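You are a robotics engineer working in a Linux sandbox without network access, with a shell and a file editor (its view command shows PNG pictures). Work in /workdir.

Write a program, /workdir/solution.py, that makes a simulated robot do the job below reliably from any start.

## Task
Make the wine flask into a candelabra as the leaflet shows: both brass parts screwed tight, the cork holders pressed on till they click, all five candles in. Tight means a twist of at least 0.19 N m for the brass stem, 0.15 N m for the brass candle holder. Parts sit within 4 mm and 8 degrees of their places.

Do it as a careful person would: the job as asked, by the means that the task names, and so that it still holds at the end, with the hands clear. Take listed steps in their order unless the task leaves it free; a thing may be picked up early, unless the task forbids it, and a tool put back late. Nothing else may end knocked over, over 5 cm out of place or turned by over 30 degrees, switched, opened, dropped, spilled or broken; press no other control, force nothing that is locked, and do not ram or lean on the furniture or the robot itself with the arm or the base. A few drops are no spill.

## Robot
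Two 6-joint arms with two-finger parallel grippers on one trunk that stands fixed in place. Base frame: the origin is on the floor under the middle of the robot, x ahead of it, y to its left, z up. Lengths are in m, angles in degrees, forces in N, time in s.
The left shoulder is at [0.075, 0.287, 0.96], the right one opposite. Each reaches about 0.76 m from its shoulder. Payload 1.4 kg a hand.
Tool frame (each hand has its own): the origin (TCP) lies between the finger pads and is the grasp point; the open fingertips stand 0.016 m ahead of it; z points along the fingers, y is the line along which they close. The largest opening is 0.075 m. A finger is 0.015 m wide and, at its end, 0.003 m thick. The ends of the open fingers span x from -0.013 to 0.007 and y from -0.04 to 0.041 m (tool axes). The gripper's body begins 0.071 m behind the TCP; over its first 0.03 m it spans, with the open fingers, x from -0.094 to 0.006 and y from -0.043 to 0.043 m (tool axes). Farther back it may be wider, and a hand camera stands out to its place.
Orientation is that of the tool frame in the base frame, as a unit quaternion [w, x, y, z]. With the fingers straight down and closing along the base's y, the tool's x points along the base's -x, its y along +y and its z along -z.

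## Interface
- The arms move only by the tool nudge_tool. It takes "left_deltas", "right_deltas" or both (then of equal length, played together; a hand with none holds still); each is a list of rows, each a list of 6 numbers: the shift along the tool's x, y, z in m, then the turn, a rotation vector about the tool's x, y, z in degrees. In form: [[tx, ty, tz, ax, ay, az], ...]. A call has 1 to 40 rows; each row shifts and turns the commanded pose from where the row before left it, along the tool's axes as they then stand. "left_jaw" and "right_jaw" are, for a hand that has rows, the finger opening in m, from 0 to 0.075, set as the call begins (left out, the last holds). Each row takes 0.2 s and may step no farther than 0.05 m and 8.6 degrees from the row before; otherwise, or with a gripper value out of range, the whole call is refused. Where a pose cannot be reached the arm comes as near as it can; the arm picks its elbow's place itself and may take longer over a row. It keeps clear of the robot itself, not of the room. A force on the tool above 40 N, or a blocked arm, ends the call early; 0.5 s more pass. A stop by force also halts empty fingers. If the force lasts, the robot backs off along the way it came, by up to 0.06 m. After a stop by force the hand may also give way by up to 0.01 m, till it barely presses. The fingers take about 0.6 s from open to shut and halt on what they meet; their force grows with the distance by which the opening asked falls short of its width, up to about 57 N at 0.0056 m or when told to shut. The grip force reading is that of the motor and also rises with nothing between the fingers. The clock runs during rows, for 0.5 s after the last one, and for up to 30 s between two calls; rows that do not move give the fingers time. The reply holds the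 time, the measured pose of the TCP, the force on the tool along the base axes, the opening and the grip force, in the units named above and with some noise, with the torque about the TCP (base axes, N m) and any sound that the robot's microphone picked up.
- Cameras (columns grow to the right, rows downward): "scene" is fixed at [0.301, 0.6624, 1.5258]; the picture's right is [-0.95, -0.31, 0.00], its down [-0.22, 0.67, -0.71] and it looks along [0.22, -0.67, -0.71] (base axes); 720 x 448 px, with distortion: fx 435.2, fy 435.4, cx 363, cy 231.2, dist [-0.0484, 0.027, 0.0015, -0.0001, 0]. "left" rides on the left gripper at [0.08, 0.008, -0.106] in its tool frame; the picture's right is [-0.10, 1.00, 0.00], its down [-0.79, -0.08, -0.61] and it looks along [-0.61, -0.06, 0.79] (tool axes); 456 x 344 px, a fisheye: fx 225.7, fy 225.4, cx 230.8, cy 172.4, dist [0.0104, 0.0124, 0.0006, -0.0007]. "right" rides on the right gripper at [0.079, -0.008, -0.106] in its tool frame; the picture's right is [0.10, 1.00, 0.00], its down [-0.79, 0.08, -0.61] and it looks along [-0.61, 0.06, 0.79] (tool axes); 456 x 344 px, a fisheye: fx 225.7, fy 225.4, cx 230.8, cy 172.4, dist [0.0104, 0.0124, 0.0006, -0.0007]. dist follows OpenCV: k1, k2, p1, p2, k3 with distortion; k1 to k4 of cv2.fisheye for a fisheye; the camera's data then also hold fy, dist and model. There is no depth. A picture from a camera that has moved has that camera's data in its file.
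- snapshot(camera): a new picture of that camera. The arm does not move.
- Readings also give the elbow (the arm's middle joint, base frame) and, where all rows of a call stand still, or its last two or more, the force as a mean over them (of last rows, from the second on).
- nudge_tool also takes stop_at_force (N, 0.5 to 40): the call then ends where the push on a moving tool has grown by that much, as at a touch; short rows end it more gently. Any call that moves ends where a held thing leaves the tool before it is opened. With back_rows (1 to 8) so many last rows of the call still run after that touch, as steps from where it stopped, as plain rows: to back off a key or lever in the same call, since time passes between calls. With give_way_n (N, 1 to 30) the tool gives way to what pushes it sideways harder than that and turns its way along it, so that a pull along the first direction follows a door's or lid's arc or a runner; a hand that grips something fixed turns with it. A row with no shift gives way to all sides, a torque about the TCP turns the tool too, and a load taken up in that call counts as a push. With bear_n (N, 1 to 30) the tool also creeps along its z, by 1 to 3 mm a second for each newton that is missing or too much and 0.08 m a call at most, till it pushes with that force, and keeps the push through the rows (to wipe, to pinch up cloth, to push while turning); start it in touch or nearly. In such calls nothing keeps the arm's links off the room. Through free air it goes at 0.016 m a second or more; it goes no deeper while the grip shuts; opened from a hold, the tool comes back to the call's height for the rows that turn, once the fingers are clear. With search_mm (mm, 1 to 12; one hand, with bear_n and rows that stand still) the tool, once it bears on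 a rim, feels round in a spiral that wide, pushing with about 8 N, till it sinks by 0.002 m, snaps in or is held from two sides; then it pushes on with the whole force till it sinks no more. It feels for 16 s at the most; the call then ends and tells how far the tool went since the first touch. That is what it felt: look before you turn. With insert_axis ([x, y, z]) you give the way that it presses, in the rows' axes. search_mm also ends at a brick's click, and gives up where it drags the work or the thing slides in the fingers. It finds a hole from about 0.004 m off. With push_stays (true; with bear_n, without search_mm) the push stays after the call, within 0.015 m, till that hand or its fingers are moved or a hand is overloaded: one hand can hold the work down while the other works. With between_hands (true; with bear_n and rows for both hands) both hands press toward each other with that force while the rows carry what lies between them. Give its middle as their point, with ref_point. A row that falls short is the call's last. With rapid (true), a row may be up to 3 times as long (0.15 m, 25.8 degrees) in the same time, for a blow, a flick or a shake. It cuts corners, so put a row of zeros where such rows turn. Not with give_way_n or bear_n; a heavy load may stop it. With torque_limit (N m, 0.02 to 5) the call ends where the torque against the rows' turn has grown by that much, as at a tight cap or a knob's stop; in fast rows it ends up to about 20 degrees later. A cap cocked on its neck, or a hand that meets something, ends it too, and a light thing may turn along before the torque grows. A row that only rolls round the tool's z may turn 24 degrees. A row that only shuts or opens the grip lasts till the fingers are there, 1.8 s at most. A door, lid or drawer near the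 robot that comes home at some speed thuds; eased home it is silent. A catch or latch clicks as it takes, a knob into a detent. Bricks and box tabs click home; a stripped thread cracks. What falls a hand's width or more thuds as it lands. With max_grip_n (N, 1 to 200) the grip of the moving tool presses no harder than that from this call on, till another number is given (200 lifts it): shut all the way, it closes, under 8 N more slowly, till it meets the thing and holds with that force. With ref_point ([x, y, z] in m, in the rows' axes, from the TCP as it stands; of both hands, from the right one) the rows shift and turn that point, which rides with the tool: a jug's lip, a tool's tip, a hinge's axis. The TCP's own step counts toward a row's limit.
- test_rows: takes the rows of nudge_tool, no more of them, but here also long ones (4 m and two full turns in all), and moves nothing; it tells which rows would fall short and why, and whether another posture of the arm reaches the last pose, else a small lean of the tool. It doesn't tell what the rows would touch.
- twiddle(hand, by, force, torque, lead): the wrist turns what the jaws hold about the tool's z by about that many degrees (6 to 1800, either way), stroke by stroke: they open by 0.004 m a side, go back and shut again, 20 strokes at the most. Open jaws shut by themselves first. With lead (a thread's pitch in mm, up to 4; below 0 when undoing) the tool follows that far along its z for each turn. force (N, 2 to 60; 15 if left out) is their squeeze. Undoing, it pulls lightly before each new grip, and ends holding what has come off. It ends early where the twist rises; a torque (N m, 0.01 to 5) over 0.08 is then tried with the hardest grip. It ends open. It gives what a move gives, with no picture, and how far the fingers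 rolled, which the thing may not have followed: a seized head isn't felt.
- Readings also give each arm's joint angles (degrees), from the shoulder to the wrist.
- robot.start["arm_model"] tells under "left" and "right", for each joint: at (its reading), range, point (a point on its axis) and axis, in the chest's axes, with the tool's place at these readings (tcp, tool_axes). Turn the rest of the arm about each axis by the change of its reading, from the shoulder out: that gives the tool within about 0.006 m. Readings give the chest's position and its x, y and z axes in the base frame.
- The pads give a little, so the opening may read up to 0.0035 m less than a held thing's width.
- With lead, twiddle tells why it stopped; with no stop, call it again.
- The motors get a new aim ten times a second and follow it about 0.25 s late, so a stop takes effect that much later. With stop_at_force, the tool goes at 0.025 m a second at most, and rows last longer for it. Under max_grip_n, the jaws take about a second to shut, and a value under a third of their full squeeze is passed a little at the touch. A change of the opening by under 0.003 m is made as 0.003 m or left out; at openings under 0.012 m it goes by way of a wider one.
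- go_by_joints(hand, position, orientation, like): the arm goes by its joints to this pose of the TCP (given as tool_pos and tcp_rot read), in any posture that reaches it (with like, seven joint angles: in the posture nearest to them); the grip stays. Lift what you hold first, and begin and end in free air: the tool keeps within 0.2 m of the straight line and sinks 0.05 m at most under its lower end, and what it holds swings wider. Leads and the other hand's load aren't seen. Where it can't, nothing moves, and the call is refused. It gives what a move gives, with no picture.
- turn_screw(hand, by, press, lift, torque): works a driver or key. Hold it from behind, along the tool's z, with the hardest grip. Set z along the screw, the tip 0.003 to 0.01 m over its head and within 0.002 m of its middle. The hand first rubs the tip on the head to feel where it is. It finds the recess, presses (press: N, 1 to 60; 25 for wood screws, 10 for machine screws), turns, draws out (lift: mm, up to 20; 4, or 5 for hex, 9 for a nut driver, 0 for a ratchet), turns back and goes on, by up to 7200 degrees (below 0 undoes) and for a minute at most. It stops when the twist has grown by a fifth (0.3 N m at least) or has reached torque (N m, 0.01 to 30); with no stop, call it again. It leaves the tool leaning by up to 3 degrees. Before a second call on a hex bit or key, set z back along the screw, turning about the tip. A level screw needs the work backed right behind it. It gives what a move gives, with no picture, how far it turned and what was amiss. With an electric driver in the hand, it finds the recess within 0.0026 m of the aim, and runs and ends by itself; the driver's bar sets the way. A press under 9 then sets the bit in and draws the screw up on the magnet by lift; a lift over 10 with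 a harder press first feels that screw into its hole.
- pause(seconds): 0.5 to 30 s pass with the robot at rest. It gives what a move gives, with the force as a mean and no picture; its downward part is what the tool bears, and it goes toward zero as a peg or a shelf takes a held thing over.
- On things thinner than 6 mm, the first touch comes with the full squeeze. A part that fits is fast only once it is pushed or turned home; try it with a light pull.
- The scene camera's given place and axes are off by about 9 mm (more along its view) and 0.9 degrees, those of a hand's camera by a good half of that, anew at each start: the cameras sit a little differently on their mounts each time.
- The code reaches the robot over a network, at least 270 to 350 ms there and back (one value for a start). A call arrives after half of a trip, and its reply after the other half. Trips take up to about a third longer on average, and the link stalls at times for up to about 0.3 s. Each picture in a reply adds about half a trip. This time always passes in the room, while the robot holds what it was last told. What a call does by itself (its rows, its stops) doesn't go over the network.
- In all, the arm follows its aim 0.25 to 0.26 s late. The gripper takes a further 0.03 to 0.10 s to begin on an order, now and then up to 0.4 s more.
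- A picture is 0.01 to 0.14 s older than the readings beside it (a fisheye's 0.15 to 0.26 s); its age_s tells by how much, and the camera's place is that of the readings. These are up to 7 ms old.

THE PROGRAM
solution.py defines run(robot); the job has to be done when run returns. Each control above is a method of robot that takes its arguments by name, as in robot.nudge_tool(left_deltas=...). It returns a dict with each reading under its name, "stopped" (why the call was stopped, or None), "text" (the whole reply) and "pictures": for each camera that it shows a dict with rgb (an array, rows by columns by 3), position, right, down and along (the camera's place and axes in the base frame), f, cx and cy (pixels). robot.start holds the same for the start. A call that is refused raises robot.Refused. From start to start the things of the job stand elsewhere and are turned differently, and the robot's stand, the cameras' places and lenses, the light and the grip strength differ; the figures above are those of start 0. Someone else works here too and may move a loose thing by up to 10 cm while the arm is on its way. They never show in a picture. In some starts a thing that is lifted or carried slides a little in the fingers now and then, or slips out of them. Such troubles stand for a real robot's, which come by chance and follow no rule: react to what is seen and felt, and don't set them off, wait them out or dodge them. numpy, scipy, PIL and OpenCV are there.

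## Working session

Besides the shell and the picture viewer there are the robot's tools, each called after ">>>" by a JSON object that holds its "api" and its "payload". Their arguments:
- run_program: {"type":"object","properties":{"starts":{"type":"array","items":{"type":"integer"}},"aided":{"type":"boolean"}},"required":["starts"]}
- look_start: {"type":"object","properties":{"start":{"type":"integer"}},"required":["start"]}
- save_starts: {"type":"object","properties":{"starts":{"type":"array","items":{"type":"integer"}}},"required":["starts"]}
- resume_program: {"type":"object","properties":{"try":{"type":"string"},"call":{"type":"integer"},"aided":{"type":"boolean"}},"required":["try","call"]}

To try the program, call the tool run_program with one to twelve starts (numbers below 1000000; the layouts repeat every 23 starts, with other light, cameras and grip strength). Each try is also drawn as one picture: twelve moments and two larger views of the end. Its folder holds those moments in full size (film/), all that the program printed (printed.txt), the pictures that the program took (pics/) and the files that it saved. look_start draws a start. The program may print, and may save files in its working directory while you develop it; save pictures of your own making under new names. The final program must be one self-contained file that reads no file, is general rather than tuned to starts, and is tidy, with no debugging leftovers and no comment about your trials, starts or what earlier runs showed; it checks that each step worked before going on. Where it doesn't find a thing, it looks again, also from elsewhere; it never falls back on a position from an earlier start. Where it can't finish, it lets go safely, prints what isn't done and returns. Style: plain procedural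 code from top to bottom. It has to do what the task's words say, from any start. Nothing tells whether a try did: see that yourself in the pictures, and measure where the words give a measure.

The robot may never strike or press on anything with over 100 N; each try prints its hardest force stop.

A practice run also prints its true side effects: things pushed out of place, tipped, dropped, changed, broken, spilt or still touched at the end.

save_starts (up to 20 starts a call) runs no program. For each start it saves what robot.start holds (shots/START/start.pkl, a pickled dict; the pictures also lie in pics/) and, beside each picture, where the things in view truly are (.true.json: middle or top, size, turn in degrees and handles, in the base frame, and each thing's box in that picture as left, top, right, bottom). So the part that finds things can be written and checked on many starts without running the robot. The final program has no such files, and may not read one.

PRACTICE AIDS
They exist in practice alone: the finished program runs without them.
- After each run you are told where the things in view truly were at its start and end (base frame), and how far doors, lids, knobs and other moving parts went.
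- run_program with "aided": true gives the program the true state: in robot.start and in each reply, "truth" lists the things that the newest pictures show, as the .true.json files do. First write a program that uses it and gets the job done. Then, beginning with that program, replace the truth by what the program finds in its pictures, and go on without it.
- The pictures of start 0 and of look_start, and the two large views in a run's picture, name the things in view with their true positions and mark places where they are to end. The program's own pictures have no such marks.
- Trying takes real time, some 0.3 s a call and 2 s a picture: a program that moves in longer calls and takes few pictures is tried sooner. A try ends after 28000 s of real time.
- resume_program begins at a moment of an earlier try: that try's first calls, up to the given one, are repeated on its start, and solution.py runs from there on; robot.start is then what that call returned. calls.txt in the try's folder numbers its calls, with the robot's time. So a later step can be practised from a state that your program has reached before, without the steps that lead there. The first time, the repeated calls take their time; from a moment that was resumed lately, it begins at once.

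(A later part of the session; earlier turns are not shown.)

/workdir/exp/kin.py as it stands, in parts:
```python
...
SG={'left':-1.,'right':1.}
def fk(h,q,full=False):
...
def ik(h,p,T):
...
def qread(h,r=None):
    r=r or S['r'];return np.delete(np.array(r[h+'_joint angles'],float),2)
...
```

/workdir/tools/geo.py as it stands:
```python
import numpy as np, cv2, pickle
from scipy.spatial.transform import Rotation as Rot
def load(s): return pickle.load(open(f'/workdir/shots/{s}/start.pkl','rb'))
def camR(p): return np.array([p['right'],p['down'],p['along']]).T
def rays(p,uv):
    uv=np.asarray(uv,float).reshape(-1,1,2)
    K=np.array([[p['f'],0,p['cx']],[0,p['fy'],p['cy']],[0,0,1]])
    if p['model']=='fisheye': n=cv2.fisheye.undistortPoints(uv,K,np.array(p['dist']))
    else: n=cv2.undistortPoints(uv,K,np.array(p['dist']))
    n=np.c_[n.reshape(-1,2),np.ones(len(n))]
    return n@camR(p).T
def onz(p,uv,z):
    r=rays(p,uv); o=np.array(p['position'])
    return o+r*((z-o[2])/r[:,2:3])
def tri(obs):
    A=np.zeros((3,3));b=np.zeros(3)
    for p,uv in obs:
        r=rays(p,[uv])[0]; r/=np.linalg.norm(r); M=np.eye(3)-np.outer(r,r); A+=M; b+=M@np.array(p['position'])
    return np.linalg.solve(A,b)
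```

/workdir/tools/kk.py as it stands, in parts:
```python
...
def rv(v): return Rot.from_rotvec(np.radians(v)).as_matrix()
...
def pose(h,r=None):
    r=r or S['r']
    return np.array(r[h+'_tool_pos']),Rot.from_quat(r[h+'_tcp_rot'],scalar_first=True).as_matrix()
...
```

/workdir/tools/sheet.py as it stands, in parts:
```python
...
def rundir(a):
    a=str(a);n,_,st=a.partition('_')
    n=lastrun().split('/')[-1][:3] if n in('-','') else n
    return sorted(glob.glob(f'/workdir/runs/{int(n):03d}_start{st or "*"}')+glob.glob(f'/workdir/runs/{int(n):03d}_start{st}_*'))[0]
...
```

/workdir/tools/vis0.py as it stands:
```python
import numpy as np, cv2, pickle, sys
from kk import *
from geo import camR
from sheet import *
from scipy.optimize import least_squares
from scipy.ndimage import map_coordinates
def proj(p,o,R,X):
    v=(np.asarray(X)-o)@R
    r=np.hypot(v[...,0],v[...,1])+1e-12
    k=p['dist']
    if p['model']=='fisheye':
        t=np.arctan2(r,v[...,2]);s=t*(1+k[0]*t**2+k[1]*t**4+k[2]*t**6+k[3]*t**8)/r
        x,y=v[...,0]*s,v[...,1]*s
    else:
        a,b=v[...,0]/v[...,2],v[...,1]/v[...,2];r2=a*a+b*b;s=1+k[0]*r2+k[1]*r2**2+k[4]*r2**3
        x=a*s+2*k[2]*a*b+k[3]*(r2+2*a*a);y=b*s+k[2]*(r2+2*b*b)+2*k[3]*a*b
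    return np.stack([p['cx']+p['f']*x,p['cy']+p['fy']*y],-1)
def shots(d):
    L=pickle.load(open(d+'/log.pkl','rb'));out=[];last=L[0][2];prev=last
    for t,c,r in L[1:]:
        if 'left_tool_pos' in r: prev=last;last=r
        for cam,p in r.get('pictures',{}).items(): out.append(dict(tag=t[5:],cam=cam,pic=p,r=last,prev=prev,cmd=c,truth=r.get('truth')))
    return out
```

View /workdir/v/a.png

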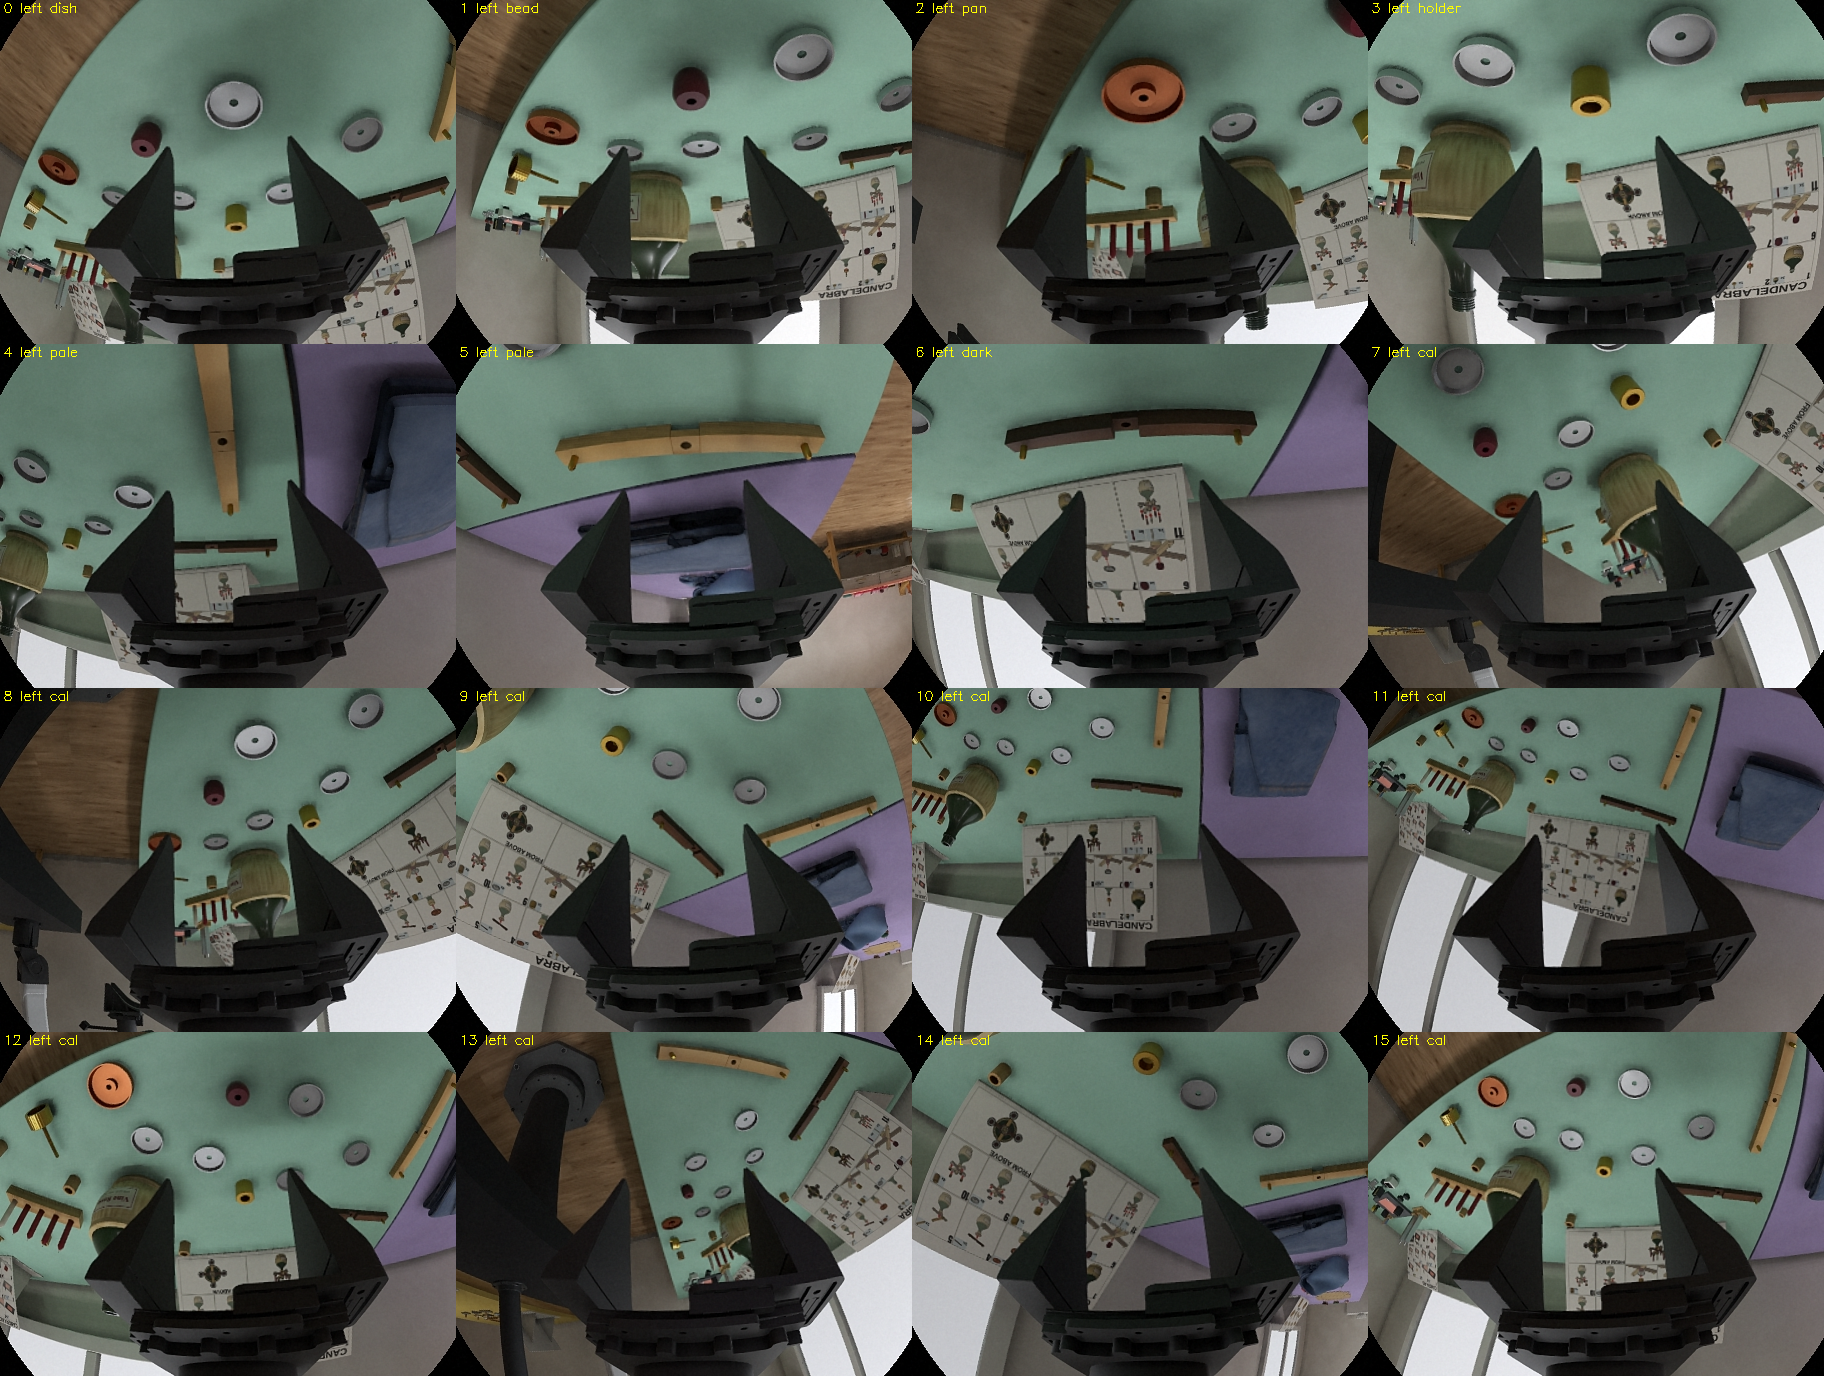

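```bash
cd /workdir && ls v; cat > tools/an4.py <<'E'
from vis0 import *
from geo import onz
np.set_printoptions(precision=2,suppress=True,linewidth=220,floatmode='fixed',sign=' ')
for run in sys.argv[1:]:
    Sx=[s for s in shots(rundir(run)) if s['tag'].startswith('bl')];h='left'
    m=np.array([79.35,7.82,-106.97,-28.40,-31.42,91.72])
    for s in Sx:
        p=s['pic'];T=Rot.from_matrix(camR(p)).as_matrix()@rv(m[3:6]).T;s['q']=ik(h,p['position']-T@m[:3]*1e-3,T)[0];s['c']=ik(h,*s['cmd'][h])[0];s['g']=cv2.cvtColor(p['rgb'],cv2.COLOR_RGB2GRAY)
    def cam(q):
        p,T=fk(h,q);return p+T@m[:3]*1e-3,T@rv(m[3:])
    last=None
    for k,s in enumerate(Sx[1:]):
        j=int(s['tag'][2])
        if j!=last: a=Sx[k];last=j;print('joint',j+1,'lag0',a['c']-a['q'])
        M=np.zeros((344,456),np.uint8);M[10:135,60:400]=1
        u=cv2.goodFeaturesToTrack(a['g'],80,0.03,4,mask=M);X=onz(a['pic'],u,0.748)
        g=proj(a['pic'],*cam(s['q']),X).astype(np.float32).reshape(-1,1,2)
        v,st,_=cv2.calcOpticalFlowPyrLK(a['g'],s['g'],u,g,winSize=(15,15),maxLevel=1,flags=cv2.OPTFLOW_USE_INITIAL_FLOW)
        u0=proj(a['pic'],*cam(a['q']),X)
        r=least_squares(lambda x:(proj(a['pic'],*cam(a['q']+np.eye(6)[j]*x[0]),X)-u0-(v-u)[:,0]).ravel(),[0.01],loss='cauchy',f_scale=.2)
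        print('  cmd %.2f read %.2f true %.2f  t-r %.2f lag %.2f res %.2f'%(s['c'][j]-a['c'][j],s['q'][j]-a['q'][j],r.x[0],r.x[0]-s['q'][j]+a['q'][j],s['c'][j]-s['q'][j],np.median(abs(r.fun))),s['q']-a['q'])
E
cd tools && python3 an4.py 7_0 7_46
```

```text
a.png
b.png
ba5.pkl
ba7_23.pkl
ba7_46.pkl
joint 1 lag0 [-0.12  1.23  0.35 -1.03  0.41 -0.84]
  cmd 1.20 read 0.56 true 0.25  t-r -0.31 lag 0.52 res 0.13 [ 0.56  0.04 -0.02 -0.02 -0.05 -0.10]
  cmd 0.90 read 0.56 true 0.23  t-r -0.33 lag 0.22 res 0.36 [ 0.56  0.04  0.06 -0.02 -0.04 -0.34]
  cmd 0.60 read 0.33 true 0.23  t-r -0.11 lag 0.15 res 0.36 [ 0.33  0.10 -0.04  0.01 -0.09 -0.32]
  cmd 0.40 read 0.33 true 0.24  t-r -0.10 lag -0.05 res 0.38 [ 0.33  0.13 -0.09  0.03 -0.03 -0.38]
  cmd 0.20 read 0.25 true 0.24  t-r -0.01 lag -0.16 res 0.45 [ 0.25  0.14 -0.05 -0.06 -0.07 -0.36]
  cmd 0.00 read 0.15 true 0.15  t-r -0.00 lag -0.27 res 0.38 [ 0.15  0.09  0.02 -0.10 -0.07 -0.39]
  cmd -0.30 read 0.01 true -0.00  t-r -0.01 lag -0.42 res 0.41 [ 0.01  0.12  0.02 -0.11 -0.00 -0.40]
  cmd -0.60 read -0.47 true -0.55  t-r -0.08 lag -0.25 res 0.53 [-0.47  0.11  0.04 -0.21 -0.03 -0.32]
  cmd -1.00 read -0.82 true -0.86  t-r -0.04 lag -0.30 res 0.44 [-0.82  0.18 -0.07 -0.15 -0.00 -0.38]
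  cmd -0.50 read -0.63 true -0.88  t-r -0.25 lag 0.01 res 0.53 [-0.63  0.13  0.00 -0.19  0.01 -0.37]
  cmd -0.20 read -0.48 true -0.83  t-r -0.35 lag 0.17 res 0.47 [-0.48  0.11  0.04 -0.21  0.02 -0.36]
  cmd 0.00 read -0.43 true -0.82  t-r -0.39 lag 0.31 res 0.45 [-0.43  0.12  0.01 -0.20  0.05 -0.34]
  cmd 0.30 read -0.19 true -0.59  t-r -0.40 lag 0.37 res 0.55 [-0.19  0.12  0.02 -0.21  0.02 -0.38]
  cmd 0.60 read 0.06 true -0.30  t-r -0.36 lag 0.42 res 0.52 [ 0.06  0.16 -0.05 -0.18  0.01 -0.38]
joint 5 lag0 [ 0.42  1.07  0.39 -0.86  0.40 -0.46]
  cmd 2.00 read 1.70 true 1.65  t-r -0.06 lag 0.69 res 0.14 [ 0.02 -0.07  0.06 -0.03  1.70  0.00]
  cmd 1.50 read 1.62 true 1.66  t-r 0.04 lag 0.27 res 0.79 [ 0.00 -0.04  0.06 -0.26  1.62 -0.01]
  cmd 1.10 read 1.55 true 1.65  t-r 0.10 lag -0.06 res 0.69 [ 0.00 -0.01  0.03 -0.24  1.55 -0.01]
  cmd 0.80 read 1.55 true 1.62  t-r 0.07 lag -0.36 res 0.61 [ 0.02 -0.02  0.04 -0.24  1.55  0.00]
  cmd 0.50 read 1.47 true 1.63  t-r 0.16 lag -0.57 res 0.46 [ 0.02  0.01  0.07 -0.20  1.47 -0.01]
  cmd 0.00 read 1.29 true 1.46  t-r 0.17 lag -0.89 res 0.48 [ 0.03 -0.02  0.11 -0.24  1.29  0.02]
  cmd -0.50 read 0.78 true 0.91  t-r 0.13 lag -0.88 res 0.36 [ 0.06  0.02  0.09 -0.27  0.78 -0.01]
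  cmd -1.00 read 0.12 true 0.23  t-r 0.10 lag -0.73 res 0.41 [ 0.05 -0.01  0.12 -0.28  0.12 -0.02]
  cmd 0.00 read 0.33 true 0.21  t-r -0.12 lag 0.06 res 0.41 [ 0.06  0.02  0.09 -0.24  0.33 -0.00]
  cmd 0.50 read 0.33 true 0.23  t-r -0.10 lag 0.57 res 0.45 [ 0.04  0.03  0.07 -0.23  0.33 -0.02]
  cmd 1.00 read 0.95 true 0.80  t-r -0.15 lag 0.44 res 0.44 [ 0.12  0.01  0.04 -0.20  0.95  0.03]
joint 6 lag0 [ 0.31  1.06  0.35 -0.66  0.44 -0.49]
  cmd 2.00 read 0.32 true 0.19  t-r -0.13 lag 1.19 res 0.07 [-0.05  0.02  0.04 -0.05 -0.06  0.32]
  cmd 1.50 read 0.41 true 0.28  t-r -0.13 lag 0.61 res 0.07 [-0.05  0.02  0.04 -0.05 -0.06  0.41]
  cmd 1.00 read 0.37 true 0.25  t-r -0.11 lag 0.15 res 0.08 [-0.01 -0.01  0.07 -0.07  0.04  0.37]
  cmd 0.50 read 0.31 true 0.24  t-r -0.07 lag -0.30 res 0.07 [-0.01  0.01  0.06 -0.06  0.03  0.31]
  cmd 0.00 read 0.20 true 0.19  t-r -0.01 lag -0.68 res 0.11 [-0.03  0.01  0.05 -0.06  0.01  0.20]
  cmd -1.00 read -0.64 true -0.60  t-r 0.04 lag -0.85 res 0.11 [-0.02  0.02  0.01 -0.04  0.01 -0.64]
  cmd 0.00 read -0.54 true -0.64  t-r -0.10 lag 0.05 res 0.13 [-0.01  0.02 -0.03  0.00  0.09 -0.54]
  cmd 0.50 read -0.50 true -0.64  t-r -0.14 lag 0.51 res 0.13 [-0.06  0.03 -0.04  0.01  0.01 -0.50]
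  cmd 1.00 read -0.48 true -0.64  t-r -0.16 lag 1.00 res 0.13 [-0.02  0.01 -0.01 -0.00  0.02 -0.48]
joint 4 lag0 [ 0.33  1.05  0.36 -0.65  0.43  1.00]
  cmd 3.00 read 1.47 true 1.37  t-r -0.10 lag 0.88 res 0.32 [-0.02  0.01 -0.00  1.47  0.03  0.22]
  cmd 2.00 read 1.42 true 1.40  t-r -0.02 lag -0.07 res 0.32 [-0.01  0.00  0.02  1.42  0.04  0.24]
  cmd 1.00 read 1.40 true 1.36  t-r -0.04 lag -1.05 res 0.28 [-0.01  0.03  0.00  1.40  0.05  0.25]
  cmd 0.00 read 0.41 true 0.41  t-r 0.00 lag -1.06 res 0.26 [-0.02  0.05  0.00  0.41  0.01  0.27]
  cmd -1.00 read -0.57 true -0.57  t-r -0.00 lag -1.08 res 0.28 [-0.00 -0.02  0.03 -0.57  0.02  0.30]
  cmd -2.00 read -1.55 true -1.51  t-r 0.04 lag -1.10 res 0.36 [-0.00  0.01  0.02 -1.55  0.02  0.34]
joint 3 lag0 [ 0.33  1.04  0.34 -1.10  0.41  0.66]
  cmd 2.00 read 2.33 true 1.84  t-r -0.49 lag 0.01 res 0.33 [ 0.03 -0.04  2.33 -0.66  0.03 -0.05]
  cmd 1.00 read 2.25 true 1.85  t-r -0.40 lag -0.91 res 0.24 [ 0.06 -0.01  2.25 -0.63  0.04 -0.04]
  cmd 0.00 read 1.53 true 1.11  t-r -0.42 lag -1.19 res 0.24 [ 0.06 -0.01  1.53 -0.68 -0.00  0.00]
  cmd -1.00 read 0.23 true -0.24  t-r -0.47 lag -0.89 res 0.39 [ 0.07 -0.04  0.23 -0.71  0.02  0.00]
  cmd -2.00 read -0.79 true -1.14  t-r -0.36 lag -0.87 res 0.44 [ 0.03  0.04 -0.79 -0.68  0.03 -0.02]
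joint 2 lag0 [ 0.30  1.00 -0.87 -0.42  0.37  0.67]
  cmd 2.00 read 2.03 true 2.07  t-r 0.03 lag 0.97 res 0.26 [ 0.04  2.03  0.01  0.06  0.00  0.01]
  cmd 1.00 read 1.97 true 2.07  t-r 0.10 lag 0.03 res 0.27 [ 0.02  1.97  0.05  0.03 -0.03  0.01]
  cmd 0.00 read 1.94 true 2.06  t-r 0.12 lag -0.94 res 0.31 [ 0.01  1.94  0.03  0.03 -0.03  0.01]
  cmd -1.00 read 1.45 true 1.55  t-r 0.11 lag -1.45 res 0.21 [-0.01  1.45 -0.01 -0.03 -0.04  0.01]
  cmd -2.00 read 0.92 true 1.01  t-r 0.09 lag -1.92 res 0.13 [ 0.01  0.92 -0.02 -0.03 -0.03  0.04]
  cmd -2.50 read 0.51 true 0.61  t-r 0.10 lag -2.01 res 0.11 [ 0.00  0.51 -0.02 -0.05 -0.04  0.04]
joint 1 lag0 [-0.34  1.16 -1.53 -0.56  0.50 -1.18]
  cmd 1.20 read 0.59 true 0.25  t-r -0.34 lag 0.26 res 0.35 [ 0.59 -0.06 -0.03 -0.00  0.00 -0.34]
  cmd 0.90 read 0.55 true 0.26  t-r -0.30 lag 0.00 res 0.44 [ 0.55 -0.05 -0.02 -0.09  0.02 -0.44]
  cmd 0.60 read 0.41 true 0.26  t-r -0.15 lag -0.16 res 0.49 [ 0.41  0.01 -0.15  0.00 -0.01 -0.43]
  cmd 0.40 read 0.30 true 0.27  t-r -0.03 lag -0.25 res 0.58 [ 0.30 -0.05  0.02 -0.13 -0.03 -0.55]
  cmd 0.20 read 0.28 true 0.27  t-r -0.01 lag -0.42 res 0.67 [ 0.28 -0.06  0.05 -0.14  0.00 -0.52]
  cmd 0.00 read 0.26 true 0.27  t-r 0.01 lag -0.60 res 0.56 [ 0.26 -0.05  0.03 -0.13 -0.00 -0.53]
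  cmd -0.30 read -0.20 true -0.17  t-r 0.03 lag -0.44 res 0.46 [-0.20 -0.05 -0.02 -0.07  0.03 -0.53]
  cmd -0.60 read -0.49 true -0.47  t-r 0.02 lag -0.46 res 0.71 [-0.49 -0.02 -0.02 -0.11  0.00 -0.53]
  cmd -1.00 read -0.91 true -0.89  t-r 0.02 lag -0.44 res 0.67 [-0.91  0.01 -0.08 -0.06  0.01 -0.56]
  cmd -0.50 read -0.75 true -0.90  t-r -0.15 lag -0.09 res 0.61 [-0.75  0.02 -0.13 -0.03  0.02 -0.57]
  cmd -0.20 read -0.62 true -0.90  t-r -0.27 lag 0.08 res 0.67 [-0.62  0.02 -0.11 -0.06  0.03 -0.57]
  cmd 0.00 read -0.57 true -0.91  t-r -0.34 lag 0.23 res 0.77 [-0.57  0.01 -0.10 -0.06  0.03 -0.55]
  cmd 0.30 read -0.33 true -0.66  t-r -0.33 lag 0.29 res 0.58 [-0.33  0.01 -0.07 -0.10  0.02 -0.54]
  cmd 0.60 read -0.06 true -0.44  t-r -0.39 lag 0.31 res 0.58 [-0.06 -0.04 -0.06 -0.11  0.02 -0.56]
joint 5 lag0 [ 0.31  1.20 -1.48 -0.45  0.48 -0.62]
  cmd 2.00 read 1.93 true 1.75  t-r -0.18 lag 0.54 res 1.71 [ 0.08  0.05 -0.63 -0.00  1.93 -0.02]
  cmd 1.50 read 1.80 true 1.73  t-r -0.07 lag 0.18 res 1.74 [ 0.05  0.05 -0.62 -0.00  1.80 -0.03]
  cmd 1.10 read 1.81 true 1.75  t-r -0.06 lag -0.23 res 1.61 [ 0.08  0.06 -0.67  0.03  1.81 -0.02]
  cmd 0.80 read 1.69 true 1.76  t-r 0.07 lag -0.41 res 1.79 [ 0.03  0.03 -0.63  0.04  1.69 -0.06]
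  cmd 0.50 read 1.70 true 1.75  t-r 0.06 lag -0.72 res 1.64 [ 0.04  0.04 -0.65  0.04  1.70 -0.05]
  cmd 0.00 read 1.26 true 1.33  t-r 0.07 lag -0.78 res 1.79 [ 0.09  0.05 -0.70  0.08  1.26  0.03]
  cmd -0.50 read 0.82 true 0.93  t-r 0.11 lag -0.84 res 2.77 [ 0.09  0.07 -0.68  0.03  0.82  0.04]
  cmd -1.00 read 0.30 true 0.37  t-r 0.07 lag -0.82 res 1.95 [ 0.07  0.08 -0.73  0.07  0.30  0.00]
  cmd 0.00 read 0.36 true 0.35  t-r -0.01 lag 0.12 res 2.47 [ 0.05  0.10 -0.76  0.09  0.36 -0.03]
  cmd 0.50 read 0.46 true 0.35  t-r -0.12 lag 0.51 res 1.59 [ 0.06  0.26 -0.81  0.07  0.46 -0.04]
  cmd 1.00 read 0.74 true 0.54  t-r -0.21 lag 0.74 res 1.41 [ 0.06  0.17 -0.72  0.03  0.74 -0.00]
joint 6 lag0 [ 0.25  1.04 -0.76 -0.48  0.74 -0.61]
  cmd 2.00 read 0.35 true 0.07  t-r -0.28 lag 1.04 res 0.58 [-0.00  0.04 -0.04  0.00  0.23  0.35]
  cmd 1.50 read 0.35 true 0.08  t-r -0.27 lag 0.54 res 0.59 [-0.00  0.04 -0.04  0.01  0.23  0.35]
  cmd 1.00 read 0.30 true -0.54  t-r -0.83 lag 0.09 res 1.26 [ 0.00  0.15 -0.36  0.04  0.24  0.30]
  cmd 0.50 read 0.25 true -0.54  t-r -0.79 lag -0.37 res 1.29 [ 0.01  0.17 -0.39  0.04  0.22  0.25]
  cmd 0.00 read 0.10 true -0.62  t-r -0.72 lag -0.72 res 1.38 [-0.04  0.22 -0.41  0.02  0.17  0.10]
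  cmd -1.00 read -0.62 true -0.18  t-r 0.44 lag -0.99 res 1.35 [ 0.02  0.16 -0.39  0.04  0.24 -0.62]
  cmd 0.00 read -0.54 true -0.13  t-r 0.42 lag -0.07 res 1.58 [ 0.01  0.15 -0.37  0.03  0.23 -0.54]
  cmd 0.50 read -0.48 true -0.18  t-r 0.31 lag 0.37 res 1.37 [ 0.02  0.14 -0.36  0.03  0.25 -0.48]
  cmd 1.00 read -0.47 true -0.15  t-r 0.33 lag 0.86 res 1.56 [ 0.03  0.15 -0.38  0.04  0.27 -0.47]
joint 4 lag0 [ 0.22  0.88 -0.38 -0.52  0.47  0.86]
  cmd 3.00 read 1.82 true 1.73  t-r -0.10 lag 0.66 res 0.22 [-0.04  0.02 -0.01  1.82 -0.06 -0.07]
  cmd 2.00 read 1.77 true 1.73  t-r -0.04 lag -0.29 res 0.21 [-0.01 -0.01  0.02  1.77  0.01 -0.05]
  cmd 1.00 read 1.78 true 1.72  t-r -0.06 lag -1.30 res 0.22 [-0.02  0.02 -0.03  1.78 -0.05 -0.04]
  cmd 0.00 read 1.02 true 1.02  t-r 0.01 lag -1.53 res 0.17 [-0.03  0.04  0.01  1.02 -0.05 -0.01]
  cmd -1.00 read -0.30 true -0.33  t-r -0.03 lag -1.22 res 0.36 [-0.02  0.01 -0.04 -0.30 -0.03  0.00]
  cmd -2.00 read -1.06 true -1.03  t-r 0.04 lag -1.45 res 0.16 [-0.02  0.02 -0.02 -1.06 -0.02  0.01]
joint 3 lag0 [ 0.24  0.86 -0.36 -1.45  0.49  0.85]
  cmd 2.00 read 0.66 true 0.24  t-r -0.42 lag 0.98 res 0.22 [ 0.00 -0.10  0.66 -0.41  0.00 -0.00]
  cmd 1.00 read 0.58 true 0.24  t-r -0.34 lag 0.06 res 0.20 [-0.01 -0.07  0.58 -0.38 -0.05  0.01]
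  cmd 0.00 read 0.32 true 0.09  t-r -0.23 lag -0.68 res 0.23 [ 0.01  0.03  0.32 -0.43 -0.03  0.02]
  cmd -1.00 read -0.77 true -1.07  t-r -0.30 lag -0.59 res 0.45 [-0.02  0.04 -0.77 -0.49 -0.04 -0.01]
  cmd -2.00 read -1.85 true -2.16  t-r -0.32 lag -0.51 res 0.54 [-0.03 -0.02 -1.85 -0.47 -0.01  0.01]
joint 2 lag0 [ 0.27  0.89 -0.51 -0.99  0.50  0.84]
  cmd 2.00 read 1.42 true 1.28  t-r -0.13 lag 1.47 res 0.19 [ 0.05  1.42 -0.04 -0.16  0.02  0.01]
  cmd 1.00 read 1.42 true 1.25  t-r -0.17 lag 0.47 res 0.15 [ 0.02  1.42 -0.10 -0.14 -0.02  0.00]
  cmd 0.00 read 1.39 true 1.08  t-r -0.30 lag -0.50 res 0.24 [-0.02  1.39 -0.25 -0.15 -0.03 -0.03]
  cmd -1.00 read 1.33 true 1.09  t-r -0.24 lag -1.44 res 0.29 [-0.02  1.33 -0.20 -0.21 -0.00 -0.03]
  cmd -2.00 read 0.80 true 0.60  t-r -0.20 lag -1.91 res 0.32 [-0.02  0.80 -0.13 -0.28 -0.04  0.00]
  cmd -2.50 read 0.34 true 0.12  t-r -0.22 lag -1.96 res 0.33 [-0.04  0.34 -0.21 -0.21 -0.07 -0.02]
```

```bash
cd /workdir && cat > tools/an5.py <<'E'
from vis0 import *
from an3 import grav
np.set_printoptions(precision=2,suppress=True,linewidth=220,floatmode='fixed',sign=' ')
L=pickle.load(open(rundir('7_0')+'/log.pkl','rb'))
for h in SG:
    d=np.array([ik(h,*pose(h,r))[0]-qread(h,r) for t,c,r in L if 'left_tool_pos' in r]);print(h,d.mean(0),d.std(0))
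    d=np.array([(fk(h,qread(h,r))[0]-pose(h,r)[0])*1e3 for t,c,r in L if 'left_tool_pos' in r]);print(h,d.mean(0),d.std(0))
R=[r for t,c,r in L if 'left_tool_pos' in r][3:40]
print(np.std([qread('right',r) for r in R],0),np.std([ik('right',*pose('right',r))[0] for r in R],0),np.std([r['right_tool_pos'] for r in R],0)*1e3)
print(R[0]['text']);print({k:v for k,v in R[0].items() if k!='text'})
E
cd tools && python3 an5.py; cat ../exp/e3.py; cat ../runs/006_start0/printed.txt | cut -c1-220
```

```text
left [-0.00 -0.02  0.02 -0.02 -0.02 -0.03] [ 0.03  0.07  0.09  0.08  0.06  0.07]
left [-0.01  0.08  0.02] [ 0.24  0.27  0.23]
right [ 0.03 -0.07  0.08 -0.02  0.03  0.01] [ 0.03  0.04  0.06  0.05  0.04  0.03]
right [ 0.16 -0.26 -0.02] [ 0.17  0.16  0.13]
[ 0.00  0.00  0.00  0.00  0.00  0.00] [ 0.00  0.00  0.00  0.00  0.00  0.00] [ 0.00  0.00  0.00]
t: 7.0
left_tool_pos: [0.436, 0.0746, 0.8794]
left_tcp_rot: [0.129, 0.216, 0.967, -0.035]
left_force: [-3.8, 0.5, 0.7]
left_mean force: [-2.94, 1.9, 1.06]
left_moment: [-0.05, 0.03, 0.03]
left_opening: 0.075
left_gripper_force: 0.1
left_joint angles: [30.7, 34.7, 0.0, 81.4, 48.5, 90.8, 5.4]
left_elbow: [0.2059, 0.213, 1.177]
right_tool_pos: [0.2422, -0.4851, 1.0106]
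right_tcp_rot: [-0.005, 0.005, 1.0, -0.002]
right_force: [0.0, -0.6, -0.5]
right_mean force: [-0.03, 0.09, -0.01]
right_moment: [-0.02, -0.01, 0.01]
right_opening: 0.075
right_gripper_force: 0.1
right_joint angles: [-39.1, 5.1, 0.0, 92.4, 82.8, 90.5, -38.5]
right_elbow: [0.0942, -0.327, 1.223]
left joints allow a turn about the tool's z of: [120.0, -110.0]
chest position: [0.0001, 0.0001, 0.9599]
chest axes: [[1.0, 0.0, 0.0], [0.0, 1.0, 0.0], [0.0, 0.0, 1.0]]
{'stopped': None, 't': 7.0, 'left_tool_pos': [0.436, 0.0746, 0.8794], 'left_tcp_rot': [0.129, 0.216, 0.967, -0.035], 'left_force': [-3.8, 0.5, 0.7], 'left_mean force': [-2.94, 1.9, 1.06], 'left_moment': [-0.05, 0.03, 0.03], 'left_opening': 0.075, 'left_gripper_force': 0.1, 'left_joint angles': [30.7, 34.7, 0.0, 81.4, 48.5, 90.8, 5.4], 'left_elbow': [0.2059, 0.213, 1.177], 'right_tool_pos': [0.2422, -0.4851, 1.0106], 'right_tcp_rot': [-0.005, 0.005, 1.0, -0.002], 'right_force': [0.0, -0.6, -0.5], 'right_mean force': [-0.03, 0.09, -0.01], 'right_moment': [-0.02, -0.01, 0.01], 'right_opening': 0.075, 'right_gripper_force': 0.1, 'right_joint angles': [-39.1, 5.1, 0.0, 92.4, 82.8, 90.5, -38.5], 'right_elbow': [0.0942, -0.327, 1.223], "left joints allow a turn about the tool's z of": [120.0, -110.0], 'chest position': [0.0001, 0.0001, 0.9599], 'chest axes': [[1.0, 0.0, 0.0], [0.0, 1.0, 0.0], [0.0, 0.0, 1.0]], 'pictures': {}}
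def run(robot):
    init(robot)
    try:
        jmove('left',[0.42,0.1,0.95],ori(-55,45))
        h='right';R=ori(16,40);c=np.array([0.571,-0.149,0.902]);a=np.array([np.cos(0.28),np.sin(0.28),0])
        jmove(h,c-0.12*a+[0,0,0.04],R);move(h,c-0.04*a,still=2);snap(h);move(h,c+0.008*a,step=0.01,still=2);snap(h);snap('left')
        move(h,S['cmd'][h][0],jaw=0.0,still=3);snap(h)
        c=S['cmd'][h][0]
        for z in (10,20,30,40,50,60,70,60,50,40): move(h,c+[0,0,z*1e-3],step=0.005,still=2,tag=str(z));print(S['r'].get('right_mean force'))
        snap('left');snap(h)
        c=c+[-0.07,-0.02,0]
        for z in (40,30,20,10,0,-5): move(h,c+[0,0,z*1e-3],step=0.005,still=2,tag=str(z))
        move(h,S['cmd'][h][0],jaw=0.075,still=3)
        move(h,c-0.08*a+[0,0,0.02]);snap(h);snap('left')
    finally: dump()
 l t 2.9 p [0.4186 0.0986 0.9429] dp [-1.4 -1.4 -7.1] dR [1.2 2.1 1.5] F [5.4, -3.9, 0.4] M [0.06, 0.1, 0.12] op 0.075 0.1 q [23.3, 7.0, 0.0, 112.7, 22.0, 69.3, -22.5] None
 r t 6.2 p [ 0.4546 -0.1808  0.9541] dp [-1.1  1.4 12.1] dR [ 0.5 -0.4  1. ] F [0.4, -0.6, 3.0] M [0.0, 0.06, 0.1] op 0.075 0.0 q [16.7, 5.2, 0.0, 111.7, 22.5, 89.6, -0.1] None
 r t 8.0 p [ 0.5219 -0.1601  0.9009] dp [-10.7  -0.   -1.1] dR [-0.   1.7  0.6] F [-6.5, -1.7, 0.3] M [0.02, 0.08, 0.0] op 0.075 0.2 q [16.7, 24.6, 0.0, 98.6, 18.4, 89.8, 0.4] None
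 r t 10.7 p [ 0.5757 -0.1436  0.9081] dp [-3.   3.2  6.1] dR [ 0.6 -0.8  0.5] F [-9.4, -1.6, -0.1] M [0.03, -0.07, 0.02] op 0.075 0.1 q [16.8, 34.5, 0.0, 82.9, 21.7, 89.9, 0.4] None
 r t 13.6 p [ 0.5778 -0.1491  0.9083] dp [-0.9 -2.3  6.3] dR [-0.2 -1.1  0. ] F [-7.5, -1.9, -0.4] M [-0.24, -0.16, -0.07] op 0.0299 56.8 q [16.5, 34.5, 0.0, 82.8, 21.7, 90.7, 0.0] None
10 r t 15.8 p [ 0.5775 -0.1488  0.9087] dp [-1.2 -2.  -3.3] dR [-0.4 -0.5  0.1] F [-8.1, -1.5, -3.7] M [-0.3, -0.29, -0.06] op 0.0299 56.2 q [16.5, 35.0, 0.0, 81.6, 23.2, 90.7, 0.0] None
[-8.33, -2.05, -3.95]
20 r t 17.7 p [ 0.5765 -0.1492  0.9091] dp [ -2.2  -2.4 -12.9] dR [-0.7  0.5  0.2] F [-6.3, -2.6, -6.8] M [0.02, -0.24, 0.08] op 0.0299 57.1 q [16.5, 35.4, 0.0, 80.4, 24.8, 90.7, 0.0] None
[-6.63, -2.52, -6.72]
30 r t 19.5 p [ 0.5721 -0.1509  0.9108] dp [ -6.6  -4.1 -21.2] dR [-1.1  1.9  0.2] F [-6.7, -1.9, -7.2] M [0.01, -0.27, 0.07] op 0.0299 56.6 q [16.4, 35.4, 0.0, 79.3, 27.4, 90.7, -0.1] None
[-6.61, -2.29, -7.97]
40 r t 21.3 p [ 0.5669 -0.1527  0.9122] dp [-11.8  -5.9 -29.8] dR [-1.7  3.5  0.1] F [-7.2, -2.2, -10.2] M [-0.01, -0.25, 0.05] op 0.0299 56.2 q [16.4, 35.5, 0.0, 78.1, 30.3, 90.7, -0.1] None
[-8.23, -2.88, -9.87]
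50 r t 23.1 p [ 0.5614 -0.1545  0.9135] dp [-17.3  -7.7 -38.5] dR [-2.2  5.3  0.1] F [-9.2, -2.1, -12.0] M [-0.02, -0.24, 0.01] op 0.0299 56.3 q [16.4, 35.6, 0.0, 76.8, 33.3, 90.7, -0.1] None
[-8.72, -2.87, -12.08]
60 r t 24.7 p [ 0.5558 -0.1554  0.9142] dp [-22.9  -8.6 -47.8] dR [-2.8  7.3  0.3] F [-9.5, -3.0, -14.2] M [-0.02, -0.27, 0.03] op 0.0299 56.5 q [16.5, 36.1, 0.0, 75.1, 36.6, 90.7, -0.1] None
[-9.59, -3.22, -14.51]
70 r t 26.5 p [ 0.5481 -0.1573  0.9132] dp [-30.6 -10.5 -58.8] dR [-3.4  9.9  0.2] F [-11.4, -4.3, -16.5] M [0.01, -0.23, 0.03] op 0.0298 56.5 q [16.5, 36.7, 0.0, 73.4, 40.4, 90.5, -0.1] None
[-11.49, -3.28, -16.49]
60 r t 28.3 p [ 0.548  -0.1576  0.9129] dp [-30.7 -10.8 -49.1] dR [-3.4  9.9  0.2] F [-2.9, -2.2, -11.9] M [-0.06, -0.03, 0.06] op 0.0298 56.9 q [16.4, 36.6, 0.0, 73.6, 40.3, 90.5, -0.1] None
[-3.33, -1.43, -11.84]
50 r t 29.9 p [ 0.5507 -0.1568  0.9124] dp [-28.  -10.  -39.6] dR [-3.1  9.1  0.2] F [2.7, 1.3, -6.8] M [-0.12, 0.11, 0.02] op 0.0298 56.5 q [16.5, 36.6, 0.0, 74.1, 39.0, 90.5, -0.1] None
[2.57, 0.6, -7.02]
40 r t 31.6 p [ 0.5577 -0.1546  0.9103] dp [-21.   -7.8 -31.7] dR [-2.6  7.2  0.1] F [4.2, 1.7, -4.8] M [-0.22, 0.09, -0.03] op 0.0298 56.2 q [16.5, 36.5, 0.0, 75.3, 35.8, 90.5, -0.1] None
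[4.57, 1.69, -5.11]
40 r t 36.7 p [ 0.515  -0.1677  0.9161] dp [  6.3  -0.9 -25.9] dR [-1.3  1.9  0.2] F [12.5, 4.4, -5.2] M [0.0, -0.23, -0.02] op 0.0298 56.2 q [16.4, 22.1, 0.0, 98.2, 21.8, 90.7, -0.2] None
30 r t 38.5 p [ 0.5133 -0.168   0.9156] dp [  4.6  -1.2 -16.4] dR [-1.1  1.4  0.2] F [10.8, 3.1, -2.9] M [-0.06, 0.05, 0.02] op 0.0298 56.9 q [16.5, 21.4, 0.0, 99.5, 20.7, 90.7, -0.2] None
20 r t 40.4 p [ 0.5139 -0.168   0.9156] dp [ 5.2 -1.2 -6.4] dR [-0.8  0.5  0.1] F [8.5, 1.8, -0.1] M [-0.14, 0.2, 0.04] op 0.0298 55.4 q [16.5, 21.0, 0.0, 100.6, 19.2, 90.7, -0.2] None
10 r t 42.1 p [ 0.5204 -0.1664  0.915 ] dp [11.7  0.4  3. ] dR [-0.2 -1.5  0.1] F [6.9, 2.5, 2.0] M [-0.09, 0.24, 0.05] op 0.0298 56.0 q [16.4, 21.0, 0.0, 101.8, 15.7, 90.7, -0.2] None
0 r t 43.9 p [ 0.5249 -0.1646  0.9146] dp [16.2  2.2 12.6] dR [ 0.4 -3.3  0.1] F [6.8, 1.0, 2.7] M [-0.12, 0.23, 0.02] op 0.0298 56.1 q [16.5, 21.0, 0.0, 102.9, 12.8, 90.7, -0.2] None
-5 r t 45.5 p [ 0.5272 -0.1633  0.9142] dp [18.5  3.5 17.2] dR [ 0.7 -4.3  0.3] F [6.5, 2.0, 2.7] M [-0.07, 0.19, 0.03] op 0.0298 55.8 q [16.5, 21.0, 0.0, 103.5, 11.2, 90.7, -0.2] None
 r t 47.6 p [ 0.518  -0.1662  0.9058] dp [9.3 0.6 8.8] dR [-0.1 -1.9  0.2] F [1.2, 0.7, 0.8] M [-0.02, -0.14, -0.03] op 0.0747 0.0 q [16.5, 21.0, 0.0, 104.2, 13.0, 90.7, -0.2] None
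 r t 49.0 p [ 0.4429 -0.189   0.9252] dp [11.1 -0.1  3.2] dR [-0.  -1.5  0.2] F [4.0, -0.1, 0.5] M [0.01, -0.11, 0.05] op 0.0747 0.0 q [16.4, 3.5, 0.0, 120.9, 14.0, 90.5, -0.2] None
```

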